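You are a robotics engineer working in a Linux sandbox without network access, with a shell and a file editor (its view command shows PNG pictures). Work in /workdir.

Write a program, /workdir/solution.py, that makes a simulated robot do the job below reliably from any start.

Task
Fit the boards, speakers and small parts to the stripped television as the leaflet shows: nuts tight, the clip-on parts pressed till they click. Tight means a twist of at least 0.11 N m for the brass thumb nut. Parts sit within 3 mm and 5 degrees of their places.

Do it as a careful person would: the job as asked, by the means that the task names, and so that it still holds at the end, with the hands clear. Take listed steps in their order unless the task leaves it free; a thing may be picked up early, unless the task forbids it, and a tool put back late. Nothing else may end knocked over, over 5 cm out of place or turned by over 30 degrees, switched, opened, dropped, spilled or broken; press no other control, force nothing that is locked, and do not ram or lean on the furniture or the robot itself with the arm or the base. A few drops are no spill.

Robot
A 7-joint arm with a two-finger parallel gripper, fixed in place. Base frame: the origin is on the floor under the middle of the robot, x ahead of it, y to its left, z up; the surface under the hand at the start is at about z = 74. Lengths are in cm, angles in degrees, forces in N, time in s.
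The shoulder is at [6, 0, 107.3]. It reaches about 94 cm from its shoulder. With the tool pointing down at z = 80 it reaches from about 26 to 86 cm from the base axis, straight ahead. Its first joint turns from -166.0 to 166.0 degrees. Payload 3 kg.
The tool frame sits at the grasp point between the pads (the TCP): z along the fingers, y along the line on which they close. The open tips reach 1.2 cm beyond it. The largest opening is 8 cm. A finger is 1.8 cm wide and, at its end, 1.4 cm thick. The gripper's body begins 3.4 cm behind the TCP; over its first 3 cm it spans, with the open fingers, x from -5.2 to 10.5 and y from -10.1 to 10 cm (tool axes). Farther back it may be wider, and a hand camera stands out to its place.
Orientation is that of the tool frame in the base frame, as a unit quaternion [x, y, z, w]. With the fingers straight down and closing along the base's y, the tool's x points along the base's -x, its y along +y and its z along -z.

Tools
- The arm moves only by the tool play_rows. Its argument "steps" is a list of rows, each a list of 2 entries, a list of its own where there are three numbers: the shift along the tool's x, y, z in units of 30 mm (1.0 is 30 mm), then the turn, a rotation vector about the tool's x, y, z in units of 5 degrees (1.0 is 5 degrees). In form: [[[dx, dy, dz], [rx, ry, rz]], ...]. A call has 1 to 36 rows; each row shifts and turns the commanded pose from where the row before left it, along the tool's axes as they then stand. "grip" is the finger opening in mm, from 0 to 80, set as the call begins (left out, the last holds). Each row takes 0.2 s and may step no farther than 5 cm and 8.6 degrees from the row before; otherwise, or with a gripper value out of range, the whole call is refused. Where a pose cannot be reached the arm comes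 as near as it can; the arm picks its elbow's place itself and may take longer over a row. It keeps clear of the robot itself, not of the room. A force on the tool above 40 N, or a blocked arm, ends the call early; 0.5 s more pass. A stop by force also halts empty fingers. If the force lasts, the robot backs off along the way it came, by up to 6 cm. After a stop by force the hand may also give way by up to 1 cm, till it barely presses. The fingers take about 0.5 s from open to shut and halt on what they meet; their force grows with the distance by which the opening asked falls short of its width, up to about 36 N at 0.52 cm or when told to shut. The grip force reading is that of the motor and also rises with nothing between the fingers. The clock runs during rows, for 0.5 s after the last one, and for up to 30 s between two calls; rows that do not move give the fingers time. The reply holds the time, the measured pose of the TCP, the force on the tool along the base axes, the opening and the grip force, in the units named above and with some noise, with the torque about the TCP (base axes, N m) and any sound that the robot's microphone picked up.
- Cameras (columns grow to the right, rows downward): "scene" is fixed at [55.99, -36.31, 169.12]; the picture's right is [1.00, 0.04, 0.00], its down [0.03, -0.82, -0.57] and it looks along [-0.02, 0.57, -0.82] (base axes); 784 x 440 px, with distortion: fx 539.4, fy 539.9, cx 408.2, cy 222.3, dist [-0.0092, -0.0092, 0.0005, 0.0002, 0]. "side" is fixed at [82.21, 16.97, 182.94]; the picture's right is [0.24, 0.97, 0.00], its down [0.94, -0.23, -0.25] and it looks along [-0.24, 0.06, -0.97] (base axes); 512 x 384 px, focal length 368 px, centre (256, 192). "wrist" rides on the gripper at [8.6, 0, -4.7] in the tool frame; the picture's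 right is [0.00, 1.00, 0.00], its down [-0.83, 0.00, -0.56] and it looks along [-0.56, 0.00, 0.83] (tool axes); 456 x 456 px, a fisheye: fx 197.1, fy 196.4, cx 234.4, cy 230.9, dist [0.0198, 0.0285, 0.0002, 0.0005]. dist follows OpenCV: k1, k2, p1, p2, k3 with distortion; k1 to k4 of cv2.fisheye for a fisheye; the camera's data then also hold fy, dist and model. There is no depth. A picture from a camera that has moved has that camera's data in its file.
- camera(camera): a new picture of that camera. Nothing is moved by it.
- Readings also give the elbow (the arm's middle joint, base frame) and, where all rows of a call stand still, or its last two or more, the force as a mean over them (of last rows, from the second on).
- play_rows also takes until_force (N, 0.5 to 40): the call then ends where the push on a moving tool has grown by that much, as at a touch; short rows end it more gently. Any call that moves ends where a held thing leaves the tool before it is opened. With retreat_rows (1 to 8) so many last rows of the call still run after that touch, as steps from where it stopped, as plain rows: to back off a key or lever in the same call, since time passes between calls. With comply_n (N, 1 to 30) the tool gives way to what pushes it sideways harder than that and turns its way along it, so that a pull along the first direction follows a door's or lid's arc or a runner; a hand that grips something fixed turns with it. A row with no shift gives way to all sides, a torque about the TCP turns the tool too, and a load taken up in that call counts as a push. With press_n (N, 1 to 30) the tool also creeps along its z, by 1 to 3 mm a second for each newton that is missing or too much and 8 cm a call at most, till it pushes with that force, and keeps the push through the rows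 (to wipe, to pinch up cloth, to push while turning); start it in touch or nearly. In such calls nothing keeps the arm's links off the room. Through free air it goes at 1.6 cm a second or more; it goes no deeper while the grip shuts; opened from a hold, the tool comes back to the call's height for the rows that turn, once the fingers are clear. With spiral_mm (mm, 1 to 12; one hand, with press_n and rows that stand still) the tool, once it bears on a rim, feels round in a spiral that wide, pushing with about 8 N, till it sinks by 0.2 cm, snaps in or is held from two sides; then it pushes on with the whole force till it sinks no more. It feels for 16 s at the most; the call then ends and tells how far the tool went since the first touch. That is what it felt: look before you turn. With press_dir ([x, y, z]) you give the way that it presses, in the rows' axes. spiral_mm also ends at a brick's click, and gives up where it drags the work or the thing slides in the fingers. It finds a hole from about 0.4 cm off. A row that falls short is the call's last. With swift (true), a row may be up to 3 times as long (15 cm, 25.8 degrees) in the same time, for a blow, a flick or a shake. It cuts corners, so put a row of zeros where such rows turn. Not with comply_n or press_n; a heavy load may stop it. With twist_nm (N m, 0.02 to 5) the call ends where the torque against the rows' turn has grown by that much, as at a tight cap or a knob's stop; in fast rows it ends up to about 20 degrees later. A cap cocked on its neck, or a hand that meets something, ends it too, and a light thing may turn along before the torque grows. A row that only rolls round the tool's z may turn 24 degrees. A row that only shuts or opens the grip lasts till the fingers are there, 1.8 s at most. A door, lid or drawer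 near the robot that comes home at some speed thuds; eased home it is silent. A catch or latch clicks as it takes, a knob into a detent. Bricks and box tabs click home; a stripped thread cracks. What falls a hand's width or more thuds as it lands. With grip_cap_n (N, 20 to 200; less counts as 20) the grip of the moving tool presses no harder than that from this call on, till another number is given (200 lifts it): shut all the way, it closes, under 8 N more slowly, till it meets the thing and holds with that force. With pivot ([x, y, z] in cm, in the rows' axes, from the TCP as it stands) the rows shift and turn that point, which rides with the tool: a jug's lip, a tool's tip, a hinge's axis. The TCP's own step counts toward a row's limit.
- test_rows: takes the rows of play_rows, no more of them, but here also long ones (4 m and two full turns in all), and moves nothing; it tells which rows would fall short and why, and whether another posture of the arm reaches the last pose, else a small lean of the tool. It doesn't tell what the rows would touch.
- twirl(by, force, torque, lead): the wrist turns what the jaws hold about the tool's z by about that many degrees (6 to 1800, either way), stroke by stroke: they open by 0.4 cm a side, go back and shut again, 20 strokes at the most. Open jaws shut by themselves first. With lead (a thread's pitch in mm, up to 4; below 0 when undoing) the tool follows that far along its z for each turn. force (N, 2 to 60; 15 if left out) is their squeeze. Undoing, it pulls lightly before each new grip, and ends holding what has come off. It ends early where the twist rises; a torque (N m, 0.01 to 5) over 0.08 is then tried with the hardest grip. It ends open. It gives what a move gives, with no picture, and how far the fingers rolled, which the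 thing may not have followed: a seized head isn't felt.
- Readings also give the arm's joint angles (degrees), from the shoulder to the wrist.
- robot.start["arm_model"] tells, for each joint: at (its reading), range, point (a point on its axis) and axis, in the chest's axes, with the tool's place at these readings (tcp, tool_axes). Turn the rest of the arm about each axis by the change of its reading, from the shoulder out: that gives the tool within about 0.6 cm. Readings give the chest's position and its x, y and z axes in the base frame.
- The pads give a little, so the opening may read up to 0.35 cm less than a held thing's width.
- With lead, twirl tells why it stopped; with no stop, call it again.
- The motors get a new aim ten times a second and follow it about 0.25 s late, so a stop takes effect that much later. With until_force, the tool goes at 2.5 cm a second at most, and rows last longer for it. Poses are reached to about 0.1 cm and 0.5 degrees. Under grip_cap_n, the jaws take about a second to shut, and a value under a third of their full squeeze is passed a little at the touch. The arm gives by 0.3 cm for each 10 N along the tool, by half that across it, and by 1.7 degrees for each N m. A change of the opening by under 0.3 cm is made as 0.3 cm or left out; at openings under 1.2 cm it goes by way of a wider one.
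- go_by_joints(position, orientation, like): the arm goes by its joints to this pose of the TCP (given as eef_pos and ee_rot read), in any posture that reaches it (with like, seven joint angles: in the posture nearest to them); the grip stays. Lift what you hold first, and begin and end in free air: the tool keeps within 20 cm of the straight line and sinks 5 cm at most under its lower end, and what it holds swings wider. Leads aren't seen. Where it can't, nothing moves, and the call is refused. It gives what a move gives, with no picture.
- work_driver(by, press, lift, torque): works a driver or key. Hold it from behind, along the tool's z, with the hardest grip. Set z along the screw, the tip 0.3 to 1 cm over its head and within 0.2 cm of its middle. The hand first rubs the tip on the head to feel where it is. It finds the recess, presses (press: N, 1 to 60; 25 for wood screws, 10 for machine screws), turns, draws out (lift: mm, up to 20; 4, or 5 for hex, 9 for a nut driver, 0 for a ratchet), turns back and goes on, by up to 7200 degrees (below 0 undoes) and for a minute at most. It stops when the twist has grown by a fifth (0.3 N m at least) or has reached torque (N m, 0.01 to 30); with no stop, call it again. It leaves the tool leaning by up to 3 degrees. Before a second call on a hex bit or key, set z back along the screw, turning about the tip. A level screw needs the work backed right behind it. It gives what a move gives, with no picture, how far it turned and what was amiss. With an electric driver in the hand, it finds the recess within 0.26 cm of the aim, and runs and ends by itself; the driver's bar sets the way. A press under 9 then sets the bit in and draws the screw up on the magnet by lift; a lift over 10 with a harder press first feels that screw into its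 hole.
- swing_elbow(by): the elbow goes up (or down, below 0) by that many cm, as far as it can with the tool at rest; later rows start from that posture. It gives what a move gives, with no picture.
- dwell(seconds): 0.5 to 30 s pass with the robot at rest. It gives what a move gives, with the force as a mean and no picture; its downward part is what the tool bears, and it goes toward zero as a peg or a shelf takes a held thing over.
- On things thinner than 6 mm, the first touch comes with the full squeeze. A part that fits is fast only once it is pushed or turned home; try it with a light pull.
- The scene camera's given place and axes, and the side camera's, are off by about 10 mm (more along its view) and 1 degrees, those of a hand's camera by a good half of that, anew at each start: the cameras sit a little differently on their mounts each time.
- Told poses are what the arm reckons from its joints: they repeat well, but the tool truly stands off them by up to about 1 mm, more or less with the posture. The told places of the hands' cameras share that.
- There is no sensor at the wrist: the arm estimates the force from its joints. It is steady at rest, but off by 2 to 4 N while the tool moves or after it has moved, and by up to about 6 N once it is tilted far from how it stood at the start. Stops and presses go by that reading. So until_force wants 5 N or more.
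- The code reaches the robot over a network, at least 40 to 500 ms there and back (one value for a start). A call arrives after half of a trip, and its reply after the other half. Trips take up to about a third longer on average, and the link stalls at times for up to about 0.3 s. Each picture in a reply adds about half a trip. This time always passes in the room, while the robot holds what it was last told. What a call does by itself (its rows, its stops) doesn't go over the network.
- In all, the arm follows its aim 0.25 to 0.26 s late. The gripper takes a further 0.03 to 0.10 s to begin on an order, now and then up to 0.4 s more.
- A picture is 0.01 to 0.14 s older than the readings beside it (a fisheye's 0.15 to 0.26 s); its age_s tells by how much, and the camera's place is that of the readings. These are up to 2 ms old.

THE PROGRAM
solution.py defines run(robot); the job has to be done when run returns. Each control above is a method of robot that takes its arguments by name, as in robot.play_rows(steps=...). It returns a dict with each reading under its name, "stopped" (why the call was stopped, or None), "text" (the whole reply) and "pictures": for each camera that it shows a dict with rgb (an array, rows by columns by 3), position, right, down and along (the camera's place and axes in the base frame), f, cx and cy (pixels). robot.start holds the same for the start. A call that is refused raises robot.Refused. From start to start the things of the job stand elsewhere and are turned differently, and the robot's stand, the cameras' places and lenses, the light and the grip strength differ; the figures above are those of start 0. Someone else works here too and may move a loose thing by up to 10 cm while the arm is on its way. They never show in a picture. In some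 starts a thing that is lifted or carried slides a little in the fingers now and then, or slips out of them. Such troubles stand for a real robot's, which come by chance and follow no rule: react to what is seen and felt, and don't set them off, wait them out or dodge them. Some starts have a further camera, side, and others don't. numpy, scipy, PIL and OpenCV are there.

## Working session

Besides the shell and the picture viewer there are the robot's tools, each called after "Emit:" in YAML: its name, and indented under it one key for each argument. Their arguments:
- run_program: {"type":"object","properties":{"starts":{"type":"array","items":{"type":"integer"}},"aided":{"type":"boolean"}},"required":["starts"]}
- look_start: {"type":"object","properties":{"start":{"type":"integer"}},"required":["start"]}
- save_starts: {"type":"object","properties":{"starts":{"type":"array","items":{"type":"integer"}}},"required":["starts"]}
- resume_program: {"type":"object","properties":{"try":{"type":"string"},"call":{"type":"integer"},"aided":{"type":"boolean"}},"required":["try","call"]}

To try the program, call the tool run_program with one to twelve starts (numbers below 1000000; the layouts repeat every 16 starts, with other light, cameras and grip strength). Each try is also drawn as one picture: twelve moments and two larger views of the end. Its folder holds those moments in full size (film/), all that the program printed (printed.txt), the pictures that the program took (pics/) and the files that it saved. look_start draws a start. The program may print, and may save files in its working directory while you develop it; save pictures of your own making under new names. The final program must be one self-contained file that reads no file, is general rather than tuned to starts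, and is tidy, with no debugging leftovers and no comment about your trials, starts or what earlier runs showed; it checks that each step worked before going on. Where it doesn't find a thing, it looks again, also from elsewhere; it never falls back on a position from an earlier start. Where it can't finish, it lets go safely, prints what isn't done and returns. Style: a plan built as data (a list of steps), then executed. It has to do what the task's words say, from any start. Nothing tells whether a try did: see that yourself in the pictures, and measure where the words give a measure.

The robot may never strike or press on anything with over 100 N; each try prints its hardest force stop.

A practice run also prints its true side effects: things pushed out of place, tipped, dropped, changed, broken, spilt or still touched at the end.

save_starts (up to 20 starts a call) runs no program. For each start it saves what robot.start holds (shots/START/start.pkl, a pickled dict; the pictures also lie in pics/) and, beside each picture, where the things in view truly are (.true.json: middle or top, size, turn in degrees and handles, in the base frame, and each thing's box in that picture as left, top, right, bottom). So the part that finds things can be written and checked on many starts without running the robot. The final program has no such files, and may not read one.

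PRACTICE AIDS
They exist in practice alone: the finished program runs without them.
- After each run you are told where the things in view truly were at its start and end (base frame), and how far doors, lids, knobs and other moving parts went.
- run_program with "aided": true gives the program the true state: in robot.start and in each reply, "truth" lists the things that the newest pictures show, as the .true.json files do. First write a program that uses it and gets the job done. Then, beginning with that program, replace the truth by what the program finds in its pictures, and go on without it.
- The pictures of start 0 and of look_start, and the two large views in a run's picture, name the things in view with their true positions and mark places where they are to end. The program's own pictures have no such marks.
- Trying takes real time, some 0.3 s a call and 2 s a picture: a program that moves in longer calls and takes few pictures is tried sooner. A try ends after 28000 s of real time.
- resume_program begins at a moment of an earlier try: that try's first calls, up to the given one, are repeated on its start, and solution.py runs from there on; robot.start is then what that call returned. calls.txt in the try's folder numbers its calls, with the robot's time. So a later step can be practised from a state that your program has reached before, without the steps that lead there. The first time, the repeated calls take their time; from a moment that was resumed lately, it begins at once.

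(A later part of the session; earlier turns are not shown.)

```bash
cd /workdir/dev; wc -l *.py; cat m0_core.py m1_arm.py
```

```text
    44 ba.py
    79 base.py
     7 build.py
    22 c_find.py
    22 c_held.py
    16 c_id.py
    33 c_plan.py
    20 e1.py
    12 e10.py
    13 e11.py
    41 e12.py
    12 e13.py
    29 e2.py
    16 e3.py
    40 e4.py
    26 e5.py
    14 e6.py
    16 e7.py
    20 e8.py
    13 e9.py
    15 f_parts.py
    21 f_parts2.py
    26 f_tv.py
    17 lg.py
   150 m0_core.py
   148 m1_arm.py
    46 m1b_stuff.py
   243 m2_solid.py
    32 m2b_models.py
    10 m2c_parts.py
    42 m3_find.py
   111 m3b_search.py
   136 m3c_parts.py
   174 m4_world.py
   167 m5_hand.py
   140 m6_eyes.py
    65 m7_find.py
   162 m8_fit.py
    10 rp.py
    30 shapes.py
    15 show.py
   178 t.py
    37 x_rec.py
  2470 total
"""Refit the stripped television as its leaflet shows.

Everything is found with the wrist camera by fitting simple solid models to its pictures.
Lengths are in cm and poses are 4 x 4 matrices in the robot's base frame unless said otherwise.
"""
import collections
import functools
import itertools
import math
import re

import cv2
import numpy as np
from scipy.ndimage import distance_transform_edt
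from scipy.spatial.transform import Rotation

X, Y, Z = np.eye(3)


class Trouble(Exception):
    """A step did not come off; the message says how."""


# ---------------------------------------------------------------- geometry

def unit(v):
    v = np.asarray(v, float)
    return v / (np.linalg.norm(v, axis=-1, keepdims=True) + 1e-12)


def turn(axis, degrees):
    return Rotation.from_rotvec(np.asarray(axis, float) * math.radians(degrees)).as_matrix()


def pose(place=(0, 0, 0), axes=None):
    T = np.eye(4)
    T[:3, 3] = place
    if axes is not None:
        T[:3, :3] = axes
    return T


def inverse(T):
    return pose(-T[:3, :3].T @ T[:3, 3], T[:3, :3].T)


def apply(T, points):
    return np.asarray(points, float) @ T[:3, :3].T + T[:3, 3]


def shifted(T, by):
    return pose(T[:3, 3] + by, T[:3, :3])


def raised(T, by):
    return shifted(T, Z * by)


def twist(six):
    """The pose for a shift and a rotation vector."""
    return pose(six[:3], Rotation.from_rotvec(six[3:6]).as_matrix())


def gap(A, B):
    """Distance and angle (degrees) between two poses."""
    cosine = (np.trace(A[:3, :3].T @ B[:3, :3]) - 1) / 2
    return np.linalg.norm(A[:3, 3] - B[:3, 3]), math.degrees(math.acos(np.clip(cosine, -1, 1)))


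def angle(a, b):
    return math.degrees(math.acos(np.clip(unit(a) @ unit(b), -1, 1)))


def swing(a, b):
    """The smallest rotation that takes direction a to direction b, as a rotation vector."""
    return unit(np.cross(a, b)) * math.radians(angle(a, b))


def heading(v):
    return math.degrees(math.atan2(v[1], v[0]))


def downward(yaw):
    """Axes of the tool pointing down with its x (the camera's side) along a heading."""
    return turn(Z, yaw) @ np.diag([1.0, -1.0, -1.0])


# ---------------------------------------------------------------- pictures

class View:
    """A picture of the wrist camera. `told` is its told pose, `tool` the TCP's pose then."""

    def __init__(self, picture, tool, opening, mount):
        self.rgb = np.asarray(picture["rgb"])
        u, _, vt = np.linalg.svd(np.array([picture[k] for k in ("right", "down", "along")]).T)
        self.told = pose(apply(tool, CAMERA), u @ vt)
        self.tool, self.opening = tool, opening
        self.focal = np.array([picture["f"], picture.get("fy", picture["f"])])
        self.centre = np.array([picture["cx"], picture["cy"]])
        self.bend = [float(k) for k in picture["dist"][:4]]
        self.correct(mount)

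    def correct(self, mount):
        """Apply the calibration: shift and turn of the camera, scale and shift of its picture."""
        self.T = self.told @ twist(mount)
        self.eye = self.T[:3, 3]
        self.f = self.focal * (1 + mount[6])
        self.c = self.centre + mount[7:9]
        self.bundle = None

    def stretch(self, theta):
        t2, k = theta * theta, self.bend
        return 1 + t2 * (k[0] + t2 * (k[1] + t2 * (k[2] + t2 * k[3])))

    def pixel(self, q):
        """Column and row of points that are given in the camera's frame."""
        r = np.hypot(q[..., 0], q[..., 1]) + 1e-9
        theta = np.minimum(np.arctan2(r, q[..., 2]), 1.5)
        scale = theta * self.stretch(theta) / r
        return [q[..., k] * scale * float(self.f[k]) + float(self.c[k]) for k in (0, 1)]

    def project(self, points):
        return np.stack(self.pixel((points - self.eye) @ self.T[:3, :3]), -1)

    def rays(self, pixels):
        m = (np.asarray(pixels, float) - self.c) / self.f
        bent = np.hypot(m[..., 0], m[..., 1]) + 1e-9
        theta = bent
        for _ in range(10):
            theta = bent / self.stretch(theta)
        q = np.concatenate([m * (np.sin(theta) / bent)[..., None], np.cos(theta)[..., None]], -1)
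        return q @ self.T[:3, :3].T


def sample(image, pixels):
    """Bilinear lookup of an image at an array of pixel positions."""
    flat = np.asarray(pixels, np.float32).reshape(-1, 2)
    count, width = len(flat), 512
    padded = np.zeros((count // width + 1, width, 2), np.float32)
    padded.reshape(-1, 2)[:count] = flat
    out = cv2.remap(image, padded, None, cv2.INTER_LINEAR)
    return out.reshape(-1, *image.shape[2:])[:count].reshape(*pixels.shape[:-1], *image.shape[2:])


def plane_grid(T, x0, x1, y0, y1, step):
    """Points of a regular grid on the xy plane of T; rows run along y."""
    xs, ys = np.meshgrid(np.arange(x0, x1, step), np.arange(y0, y1, step))
    return apply(T, np.stack([xs, ys, np.zeros_like(xs)], -1))


# ---------------------------------------------------------------- the arm

STILL = [[0, 0, 0], [0, 0, 0]]
CAMERA = np.array([8.6, 0, -4.7])   # in the tool's frame


class Linkage:
    """The arm's joints, to tell beforehand which poses it takes with its elbow up."""

    def __init__(self, start):
        model, chest = start["arm_model"], np.array(start["chest position"])
        self.readings, self.limits = np.radians(model["at"]), np.radians(model["range"])
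        self.points, self.axes = np.array(model["point"]) + chest, unit(model["axis"])
        self.tool = pose(model["tcp"] + chest, np.array(model["tool_axes"]).T)
        self.shoulder = self.points[1]

    def forward(self, joints):
        """The tool's pose, and a point on each joint's axis and its direction."""
        spins = Rotation.from_rotvec(self.axes * (joints - self.readings)[:, None]).as_matrix()
        T, points, axes = np.eye(4), np.empty((7, 3)), np.empty((7, 3))
        for k, (point, spin) in enumerate(zip(self.points, spins)):
            points[k], axes[k] = apply(T, point), T[:3, :3] @ self.axes[k]
            T = T @ pose(point - spin @ point, spin)
        return T @ self.tool, points, axes

    def solve(self, T):
        """Joint angles in degrees for a pose, or None."""
        outward = heading(T[:3, 3] - 15 * T[:3, 2] - self.shoulder)
        roll = (heading(T[:3, 0] * 2 + np.cross(T[:3, 1], -Z)) - outward - 45) % 360 + 45
        joints = np.radians([outward, 45, 0, 90, 0, 45, 180 - roll])
        for _ in range(25):
            now, points, axes = self.forward(joints)
            spin = cv2.Rodrigues(T[:3, :3] @ now[:3, :3].T)[0].ravel()
            miss = np.concatenate([(T[:3, 3] - now[:3, 3]) / 30, spin, [-joints[2]]])
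            if abs(miss).max() < 0.002:
                return np.degrees(joints)
            J = np.vstack([np.cross(axes, now[:3, 3] - points).T / 30, axes.T, np.eye(7)[2]])
            change = np.linalg.solve(J.T @ J + 1e-4 * np.eye(7), J.T @ miss)
            joints = np.clip(joints + change / max(1, 2 * abs(change).max()), *self.limits.T)
        return None

    def strain(self, T):
        """0 for an easy pose, more toward the ends of the joints' ranges, infinite out of reach."""
        joints = self.solve(T) if np.linalg.norm(T[:3, 3] - 21 * T[:3, 2] - self.shoulder) < 83 else None
        if joints is None:
            return math.inf
        spare = np.minimum(joints - np.degrees(self.limits[:, 0]), np.degrees(self.limits[:, 1]) - joints)
        near_end = max(np.max(1 - spare / (20, 8, 20, 12, 20, 25, 30)), (50 - joints[3]) / 15, 0)
        bent_wrist = abs(math.sin(math.radians(joints[4]))) * max(1 - abs(joints[5]) / 50, 0)
        return math.inf if spare[6] < 8 or abs(joints[4]) > 95 else near_end + 2 * bent_wrist


class Arm:
    """Moves the tool through poses and keeps the latest readings."""

    def __init__(self, robot):
        self.robot = robot
        self.linkage = Linkage(robot.start)
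        self.shoulder = self.linkage.shoulder
        self.mount = np.zeros(9)
        self.sounds = []
        self.read(robot.start)

    def read(self, reply):
        self.reply = reply
        self.tool = pose(reply["eef_pos"], Rotation.from_quat(reply["ee_rot"]).as_matrix())
        self.opening = reply["gripper_width"]
        self.force = np.array(reply["contact_force"])
        self.sounds += re.findall("[a-z]+", str(reply.get("heard", "")))
        return reply

    def split(self, T):
        """A pose as place, lean from straight down, and roll counted from straight outward."""
        lean = swing(-Z, T[:3, 2])
        x = Rotation.from_rotvec(-lean).apply(T[:3, 0])
        roll = (heading(x) - heading(T[:3, 3] - self.shoulder) - 45) % 360 + 45
        return np.concatenate([T[:3, 3], lean, [roll]])

    def join(self, s):
        yaw = s[6] + heading(s[:3] - self.shoulder)
        return pose(s[:3], Rotation.from_rotvec(s[3:6]).as_matrix() @ downward(yaw))

    def between(self, A, B, step, degrees, eased=False):
        """Poses along the straight way from A to B, rolling the way that joint 7 allows."""
        a, b = self.split(A), self.split(B)
        if gap(A, B)[1] < 25:
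            b[6] = a[6] + (b[6] - a[6] + 180) % 360 - 180
        ends = [self.join(a + (b - a) * t) for t in np.linspace(0, 1, 5)]
        swept = 4 * max(gap(P, Q)[1] for P, Q in zip(ends, ends[1:]))
        count = max(gap(A, B)[0] / step, swept / degrees) * (1.5 if eased else 1)
        shares = np.linspace(0, 1, max(1, math.ceil(count)) + 1)[1:]
        if eased:
            shares = shares * shares * (3 - 2 * shares)
        states = a + (b - a) * shares[:, None]
        out = np.vstack([a, b, states])[:, :2] - self.shoulder[:2]
        radii = np.linalg.norm(out, axis=1)
        states[:, :2] += (unit(out) * np.maximum(min(*radii[:2], 36) - radii, 0)[:, None])[2:]
        return [self.join(state) for state in states]

    def rows(self, poses, step, degrees, eased=False, pause=0):
        rows, last = [], self.tool
        for goal in poses:
            rows += [STILL] * (pause if rows else 0)
            for T in self.between(last, goal, step, degrees, eased):
                D = inverse(last) @ T
                spin = Rotation.from_matrix(D[:3, :3]).as_rotvec(degrees=True)
                rows.append([(D[:3, 3] / 3).tolist(), (spin / 5).tolist()])
                last = T
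        return rows

    def play(self, rows, **options):
        """Play any number of rows; False if they were stopped."""
        for at in range(0, len(rows), 36):
            if self.read(self.robot.play_rows(steps=rows[at:at + 36], **options))["stopped"]:
                return False
        return True

    def go(self, *poses, step=4.5, degrees=8.0, eased=False, rest=0, **options):
        """Move through poses; False if the move was stopped or fell short."""
        done = self.play(self.rows(poses, step, degrees, eased, pause=1) + [STILL] * rest, **options)
        distance, off = gap(self.tool, poses[-1])
        return done and distance < 0.8 and off < 3

    def grip(self, opening):
        return self.play([STILL] * 4, grip=round(10 * float(opening), 1))

    def press(self, force, **options):
        """Push straight down."""
        return self.play([STILL] * 10, press_n=force, press_dir=(-self.tool[2, :3]).tolist(), **options)

    def roll(self, degrees, pace=22, sink=0, **options):
        """Turn the tool about its z, clockwise from behind, while it goes on by `sink`."""
        count = math.ceil(abs(degrees) / pace)
        return self.play([[[0, 0, sink / 3 / count], [0, 0, degrees / 5 / count]]] * count, **options)

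    def lift_elbow(self):
        """Bring the elbow back up if it has wandered aside."""
        joints = self.linkage.solve(self.tool)
        if joints is not None:
            sunk = self.linkage.forward(np.radians(joints))[1][3, 2] - self.reply["elbow"][2]
            if sunk > 5:
                self.read(self.robot.swing_elbow(by=sunk - 1))

    def look(self):
        picture = self.robot.camera(camera="wrist")["pictures"]["wrist"]
        return View(picture, self.tool.copy(), self.opening, self.mount)
```

```bash
cd /workdir/dev; cat m4_world.py m5_hand.py
```

```text
# ---------------------------------------------------------------- what is where

class Part:
    """One part: its kind, its pose as last seen, and whether it has been fitted."""

    def __init__(self, kind, T=None):
        self.kind, self.T, self.fitted = kind, T, False

    @property
    def centre(self):
        return apply(self.T, self.kind.solid.centre)


class Sighting:
    """A pose that would explain some pictures: how many pixels it explains, and what share of its own."""

    def __init__(self, kind, axes, centre, merit, covered):
        self.T = pose(centre - axes @ kind.solid.centre, axes)
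        self.centre, self.merit, self.share = centre, merit, merit / max(covered, 30)


class Relief:
    """The heights of a scene, as seen from above."""

    STEP, CORNER = 0.25, np.array([-72, -32])

    def __init__(self, frame):
        self.local = inverse(frame)
        self.grid = plane_grid(frame, self.CORNER[0], 72, self.CORNER[1], 42, self.STEP)
        eye = frame[:3, 3] + 1e4 * Z
        self.bundle = Bundle(eye, unit(self.grid - eye))
        self.heights = self.padded = None

    def show(self, scene):
        depth = self.bundle.cast(scene)[0]
        heights = self.bundle.eye[2] + depth * self.bundle.rays[:, 2].reshape(depth.shape)
        self.heights = np.maximum(heights, 0).astype(np.float32)
        self.padded = cv2.dilate(self.heights, disc(0.75 / self.STEP))
        return self

    def clearance(self, points, at_least=0):
        """How far the lowest of some points is over what lies under or close beside it, or over a given height."""
        cells = np.rint((apply(self.local, points)[..., :2] - self.CORNER) / self.STEP).astype(int)
        cells = np.clip(cells, 0, np.array(self.padded.shape[::-1]) - 1)
        return (points[..., 2] - np.maximum(self.padded[cells[..., 1], cells[..., 0]], at_least)).min(-1)


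def disc(radius):
    return cv2.getStructuringElement(cv2.MORPH_ELLIPSE, (2 * round(radius) + 1,) * 2)


class World:
    """The bench as far as it is known. `frame` is the pose in which the chassis was first found."""

    def __init__(self, frame):
        self.frame = frame
        self.fixed = [(BENCH, frame), (CHASSIS, frame)]
        self.parts = []
        self.map = Relief(frame)

    @property
    def chassis(self):
        return self.fixed[1][1]

    def follow_chassis(self, views, besides=()):
        """The chassis lies loose: fit it to some views, and take the fitted parts along. Whether it was found."""
        others = [thing for thing in self.scene() if thing[0] is not CHASSIS] + list(besides)
        about = pose(views[0].tool[:3, 3] * (1, 1, 0) + self.chassis[2, 3] * Z)
        seen = fit(views, CHASSIS, self.chassis, others, np.array([0.1, 0.1, 0.03, 0.01, 0.01, 0.2]), about=about)
        if seen.share < 0.4:
            wide = fit(views, CHASSIS, self.chassis, others, np.array([1, 1, 0.03, 0.01, 0.01, 3]), (20, 12, 6, 3, 2), about)
            seen = max(seen, wide, key=lambda f: f.share)
        log("tv", f"{seen.share:.2f}", (apply(seen.T @ inverse(self.chassis), about[:3, 3]) - about[:3, 3]).round(2), six(inverse(self.frame) @ seen.T)[[0, 1, 5]])  #dev
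        if seen.share > 0.2:
            move = pose(seen.T[:3, 3] * (1, 1, 0) + self.frame[2, 3] * Z, turn(Z, heading(seen.T[:3, 0]))) @ inverse(self.chassis)
            self.fixed[1] = CHASSIS, move @ self.chassis
            for part in self.parts:
                if part.fitted:
                    part.T = move @ part.T
        return seen.share > 0.2

    def relief(self, *without):
        return self.map.show(self.scene(*without))

    def find_leaflet(self, views):
        """Add the leaflet, which leans somewhere behind the chassis, to the fixed things."""
        evidence = [Evidence(view, self.fixed, LEAFLET) for view in views]
        trials = np.array(list(itertools.product(np.arange(-12, 12.1, 1.5), np.arange(21, 32.0), range(-18, 19, 3))))
        axes = np.array([self.frame[:3, :3] @ turn(Z, yaw) @ LEAFLET.rests[0] for yaw in trials[:, 2]])
        centres = apply(self.frame, trials * (1, 1, 0) + 11.4 * Z)
        best = sum(e.weigh(axes, centres, 300)[0] for e in evidence).argmax()
        self.fixed.append((LEAFLET.solid, pose(centres[best], axes[best])))

    def scene(self, *without):
        return self.fixed + [(p.kind.solid, p.T) for p in self.parts if p.T is not None and p not in without]

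    def floor(self, points):
        """Height of whatever would bear a part at each point."""
        bearers = self.fixed[:2] + [(p.kind.solid, p.T) for p in self.parts if p.fitted and p.kind.solid.radius > 4]
        heights = [solid.top(apply(inverse(T), points)) + T[2, 3] for solid, T in bearers]
        return np.maximum(np.max(heights, 0), self.frame[2, 3] + TABLE_TOP)

    def lay(self, kind, spot, rests):
        """Every way in which a kind could lie at a spot, as axes and centres."""
        yaws = np.arange(0, 360, 20)
        axes = np.array([self.frame[:3, :3] @ turn(Z, yaw) @ rest for rest in rests
                         for yaw in (yaws if kind.folds or abs(rest[2, 2]) < 0.5 else [0] * 4)])
        points = spot + (kind.skin[::3] - kind.solid.centre) @ axes.transpose(0, 2, 1)
        rise = np.quantile(self.floor(points) - points[..., 2], 0.98, axis=1)
        return axes, spot + rise[:, None] * Z

    def likely_spots(self, kind, evidence, count, near=None, reach=0):
        """Places on the bench where the views show a patch of the kind's main colour and about its size."""
        step, solid = 0.4, kind.solid
        grid = plane_grid(self.frame, -55, 60, -25, 22, step)
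        grid[..., 2] = self.floor(grid) + min(solid.high[2] * 0.8, 1.5)
        total, weight = np.zeros((2, *grid.shape[:2]), np.float32)
        for e in evidence:
            pixels, away = e.view.project(grid), np.linalg.norm(grid - e.view.eye, axis=-1)
            seen = (away < sample(e.depth, pixels) + 0.8) * (25 / away) ** 5
            total += seen * sample(np.maximum(e.gain[kind.aspects.main].max(0), 0), pixels)
            weight += seen
        colour = total / (weight + 0.02)
        inner, outer = (cv2.GaussianBlur(colour, (0, 0), size * solid.radius / step) for size in (0.35, 1.0))
        score, spots = inner - outer, []
        for leaflet, T in self.fixed[2:]:
            local = apply(inverse(T), grid)
            score[(abs(local[..., 0]) < leaflet.high[0] + 1.5) & (local[..., 2] < 1)] = 0
        if near is not None:
            score[np.linalg.norm((grid - near)[..., :2], axis=-1) > reach] = 0
        while len(spots) < count and score.max() > 0.02:
            spots.append(grid[np.unravel_index(score.argmax(), score.shape)])
            score[np.linalg.norm((grid - spots[-1])[..., :2], axis=-1) < 0.5 + 0.7 * solid.radius] = 0
        return spots

    def sighting(self, kind, evidence, spot, rests):
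        """The pose near a spot that best explains the colours of the views."""
        solid = kind.solid
        useful = [e for e in evidence if np.linalg.norm(e.view.project(spot) - e.view.c) < 226]
        useful = sorted(useful, key=lambda e: np.linalg.norm(e.view.eye - spot))[:4] or evidence
        found = climb(useful, *self.lay(kind, spot, rests), solid.radius, 0.3 * solid.radius, 10)
        return Sighting(kind, *(column[0] for column in found))

    def search(self, kind, views, count, without=(), near=None, reach=0):
        """The best sightings of a kind, at different places."""
        scene = self.scene(*without)
        evidence = [Evidence(view, scene, kind) for view in views]
        spots = self.likely_spots(kind, evidence, count, near, reach)
        found = []
        for seen in sorted((self.sighting(kind, evidence, spot, kind.rests) for spot in spots), key=lambda s: -s.share):
            if all(np.linalg.norm(seen.centre - other.centre) > 0.8 * kind.solid.radius for other in found):
                found.append(seen)
        return found

    def identify(self, part, views):
        """The pose that best fits some views of a part, its score, and by how much that beats any other pose."""
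        kind, solid, scene = part.kind, part.kind.solid, self.scene(part)
        evidence = [Evidence(view, scene, kind) for view in views]
        spread = np.array([0.15 + 0.06 * solid.radius] * 3 + [8] * 3)
        fits = []
        for rest in kind.rests:
            T = fit(views, solid, self.sighting(kind, evidence, part.centre, [rest]).T, scene, spread, (8, 4)).T
            middle, up = pose(apply(T, solid.centre)), T[:3, np.argmax(abs(T[2, :3]))]
            for yaw in (0, 180, 90, 270) if abs(T[2, 2]) < 0.7 else (0, 180)[:1 + (kind.folds == 1)]:
                fits.append(fit(views, solid, middle @ pose(axes=turn(up, yaw)) @ inverse(middle) @ T, scene, spread))
        poses = np.array([f.T for f in fits])
        centres = poses[:, :3, :3] @ solid.centre + poses[:, :3, 3]
        explained, covered = np.sum([e.weigh(poses[:, :3, :3], centres, 600) for e in evidence], 0)
        found, sought = np.array([(f.found, f.sought) for f in fits]).T
        lead = explained.argmax()
        scores = explained / max(covered[lead], 30) + (found - 0.15 * sought) / sought[lead] + 0.15
        best = scores.argmax()
        rivals = [score for score, T in zip(scores, poses) if kind.apart(T, poses[best])[1] > 25]
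        return fits[best], scores[best], scores[best] - max(rivals, default=0)
# ---------------------------------------------------------------- the hand's bulk

TIP, FINGER_WIDTH = 1.2, 1.8
FINGER_STEPS = ((1.4, TIP), (1.75, 0.6), (2.2, -0.4), (2.7, -1.3))   # thickness, and how far ahead it reaches


def crust(xs, ys, zs, step=0.9):
    """Points over the faces of a box."""
    ticks = [np.linspace(a, b, math.ceil((b - a) / step) + 1) for a, b in (xs, ys, zs)]
    points = np.stack(np.meshgrid(*ticks), -1).reshape(-1, 3)
    return points[((points == points.min(0)) | (points == points.max(0))).any(1)]


BODY = np.vstack([crust((-2.2, 2.2), (-10.2, 10.2), (-4.5, -3.4)), crust((-5.2, 3.3), (-10.2, 10.2), (-10, -4.5), 1.2),
                  crust((3.3, 9.9), (-1.8, 1.8), (-9, -5.1)), crust((-6, 6), (-8, 8), (-28, -10), 3)])


def finger_points(opening):
    return np.array([(x, side * (opening / 2 + y), z) for side in BOTH for x in (-0.9, 0, 0.9)
                     for y, z in ((0, TIP),) + FINGER_STEPS])


def bulk(opening):
    return np.vstack([BODY, finger_points(opening)])


# ---------------------------------------------------------------- choosing a grip

LEANS = (0, 12, -12, 22, -22, -28, 33, -33, 41, 46, 50)   # degrees about the closing line; above 0 the camera's side is up
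ROOMS = ((0.6, 0.3, 0), (0.4, 0.2, 0.15), (0.25, 0.1, 0.5))   # gap beside each pad, clearance, and the cost of so little


Grip = collections.namedtuple("Grip", "pinch G opening cost")   # G: the tool's pose in the part's frame
Way = collections.namedtuple("Way", "start grip goal cost")     # the part's pose before and after


def settle_fingers(pinch, axes, scene):
    """The best grip with given axes of the tool that keeps the fingers off a scene, all in the part's frame."""
    T = pose(pinch.mid, axes)
    xs, ys = np.arange(-3, 3.01, 0.1), np.arange(0.06, 3.7, 0.1)
    grid = np.stack(np.meshgrid(xs, np.concatenate([ys, -ys]), [0]), -1)[:, :, 0]
    grid[..., 1] += np.sign(grid[..., 1]) * pinch.width / 2
    eye = apply(T, -1e4 * Z)
    depth = cast_scene(scene, eye, unit(apply(T, grid) - eye).reshape(-1, 3))[0]
    depth = depth.reshape(2, len(ys), len(xs)).min(0) - 1e4
    across, _, ahead = (pinch.face @ axes).T
    best = None
    for spare, clear, price in ROOMS:
        spare = min(spare, (8 - pinch.width) / 2)
        fronts = np.max([np.where(ys < thick + spare + clear, reach, -9) for thick, reach in FINGER_STEPS], 0)
        free = np.minimum(depth - fronts[:, None], 9).min(0)
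        half = round((FINGER_WIDTH / 2 + clear) / 0.1)
        deepest = np.lib.stride_tricks.sliding_window_view(free, 2 * half + 1).min(1) - clear / 2 - 0.07
        x = xs[half:-half, None] + np.zeros(8)
        z = np.minimum(deepest[:, None], ahead.min() + 0.9) - np.arange(8) * 0.15
        on_pad = (abs(across - x[..., None]) < FINGER_WIDTH / 2) & (abs(ahead - z[..., None] - 0.3) < 0.9)
        share = on_pad.mean(-1) * pinch.area / min(pinch.area, 1.5)
        cost = 2 * (1 - np.minimum(share, 0.8)) ** 2 - 0.1 * share + 0.15 * abs(x) + 0.03 * z + price + pinch.cost
        at = np.unravel_index(cost.argmin(), cost.shape)
        if share[at] > 0.2 and (best is None or cost[at] < best.cost):
            best = Grip(pinch, T @ pose((x[at], 0, z[at])), pinch.width + 2 * spare, cost[at])
    return best


def approaches(part):
    """Each way to come at a part from above: its pose, the pinch, the tool's axes in its frame, and the lean."""
    for T in part.kind.twins(part.T):
        for pinch, side in itertools.product(part.kind.pinches, BOTH):
            closing = side * pinch.axis
            if abs(T[2, :3] @ closing) < 0.6 and (side > 0 or part.kind.folds or abs(T[2, 2]) < 0.9):
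                down = -T[2, :3] * (pinch.axis == 0)
                down = np.sign(down) * (abs(down) == abs(down).max())
                for lean in LEANS:
                    yield T, pinch, np.array([np.cross(closing, down), closing, down]).T @ turn(Y, lean), lean


class Planner:
    """Chooses how to take a part and where it goes, within the arm's reach and clear of everything."""

    def __init__(self, world, linkage, part):
        self.world, self.linkage, self.part = world, linkage, part
        self.scene, self.relief = world.scene(part), world.relief(part)
        self.known = {}

    def strain(self, T):
        """The cost of bringing the tool to a pose along its z, and of lifting it from there."""
        if self.relief.clearance(apply(T, BODY)) < 0.3:
            return math.inf
        return max(self.linkage.strain(P) for P in (T, T @ pose(-3 * Z), raised(T, 3)))

    def rough_strain(self, T):
        key = T.round(2).tobytes()
            self.known[key] = self.linkage.strain(T @ pose(-Z))

    def best(self, options, round_goal, strain_at_goal):
        """The cheapest of some (cost, pose of the part, pinch, axes of the tool, goal) whose fingers have room."""
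        found, lowest = None, math.inf
        bounds = [cost + pinch.cost + self.rough_strain(T @ pose(pinch.mid, axes))
                  + (self.rough_strain(goal @ pose(pinch.mid, axes)) if round_goal is self.scene else 0)
                  for cost, T, pinch, axes, goal in options]
        for k in np.argsort(bounds)[:150]:
            if bounds[k] + 0.15 >= lowest:
                break
            cost, T, pinch, axes, goal = options[k]
            scene = [(solid, inverse(T) @ P) for solid, P in self.scene + [(self.part.kind.solid, T)]]
            grip = settle_fingers(pinch, axes, scene + [(solid, inverse(goal) @ P) for solid, P in round_goal])
            if grip and cost + grip.cost < lowest:
                cost += grip.cost + self.strain(T @ grip.G) + strain_at_goal(goal @ grip.G)
                if cost < lowest:
                    found, lowest = Way(T, grip, goal, cost), cost
        return found

    def to_seat(self, seat, steepest):
        """The way that takes the part to its seat in one go, with the tool no more aslant there than `steepest`."""
        kind, options = self.part.kind, []
        goals = kind.twins(seat)[::1 if kind.folds else 3]
        for T, pinch, axes, _ in approaches(self.part):
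            slant = angle(axes[:, 2], -Z)
            if slant <= steepest:
                options += [(slant / 12 + gap(T, goal)[1] / 600, T, pinch, axes, goal) for goal in goals]
        return self.best(options, self.scene, self.strain)

    def to_bench(self, near):
        """The way that sets the part down on an open piece of the mat, as much more upright as one go can make it."""
        kind, options = self.part.kind, []
        for (T, pinch, axes, lean), quarter in itertools.product(approaches(self.part), (0, 90, -90)):
            rest = downward(0) @ turn(Y, lean + quarter) @ axes.T
            if any(np.allclose(abs(rest[2]), abs(r[2]), atol=0.1) for r in kind.rests):
                for reached in LEANS if quarter else [lean]:
                    short = abs(lean + quarter - reached)
                    if short < 25:
                        goal = downward(0) @ turn(Y, reached) @ axes.T
                        in_vain = quarter != 0 and rest[2, 2] < T[2, 2] + 0.4
                        cost = 4 * (1 - rest[2, 2]) + 2 * in_vain + short / 25 + (abs(lean) + abs(reached)) / 200
                        options.append((cost, T, pinch, axes, pose(-Z * (kind.skin @ goal[2]).min(), goal)))
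        way = self.best(options, [(FLOOR, pose())], lambda T: 0 if apply(T, BODY)[:, 2].min() > 0.5 else math.inf)
        goal = way and self.free_place(way.goal, way.grip.G, near)
        return None if goal is None else way._replace(goal=goal)

    def free_place(self, lying, G, near):
        """A pose like `lying` on an open piece of the mat, which the tool at G in the part's frame reaches."""
        relief, kind, mat = self.relief, self.part.kind, self.world.fixed[0][1][2, 3] + MAT_TOP
        room = distance_transform_edt(abs(relief.heights - mat) < 0.1)[::6, ::6] * relief.STEP
        spots = relief.grid[::6, ::6] * (1, 1, 0) + mat * Z
        out = np.linalg.norm((spots - self.linkage.shoulder)[..., :2], axis=-1)
        costs = (np.linalg.norm(spots - near, axis=-1) / 25 + abs(out - 52) / 12
                 + np.maximum(kind.solid.radius + 3 - room, 0))
        open_enough = room > kind.solid.radius + 1
        found, lowest = None, math.inf
        for cost, spot in sorted(zip(costs[open_enough], spots[open_enough]), key=lambda pair: pair[0])[:80]:
            for yaw in range(0, 360, 20) if cost < lowest else ():
                T = pose(spot, turn(Z, yaw)) @ shifted(lying, -apply(lying, kind.solid.centre) * (1, 1, 0))
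                if relief.clearance(apply(T @ G, finger_points(4))) > 0.05:
                    total = cost + self.strain(T @ G) + self.awkwardness(T)
                    if total < lowest:
                        found, lowest = T, total
        return found

    def awkwardness(self, T):
        """A part that is not yet upright is best left with its top toward the side or away from the robot."""
        outward = unit((T[:3, 3] - self.linkage.shoulder) * (1, 1, 0))
        return 1 - T[:3, 2] @ outward if abs(T[2, 2]) < 0.5 else 0


FLOOR = Solid([block("mat", 0, 0, 40, 40, (-1, 0))])
```

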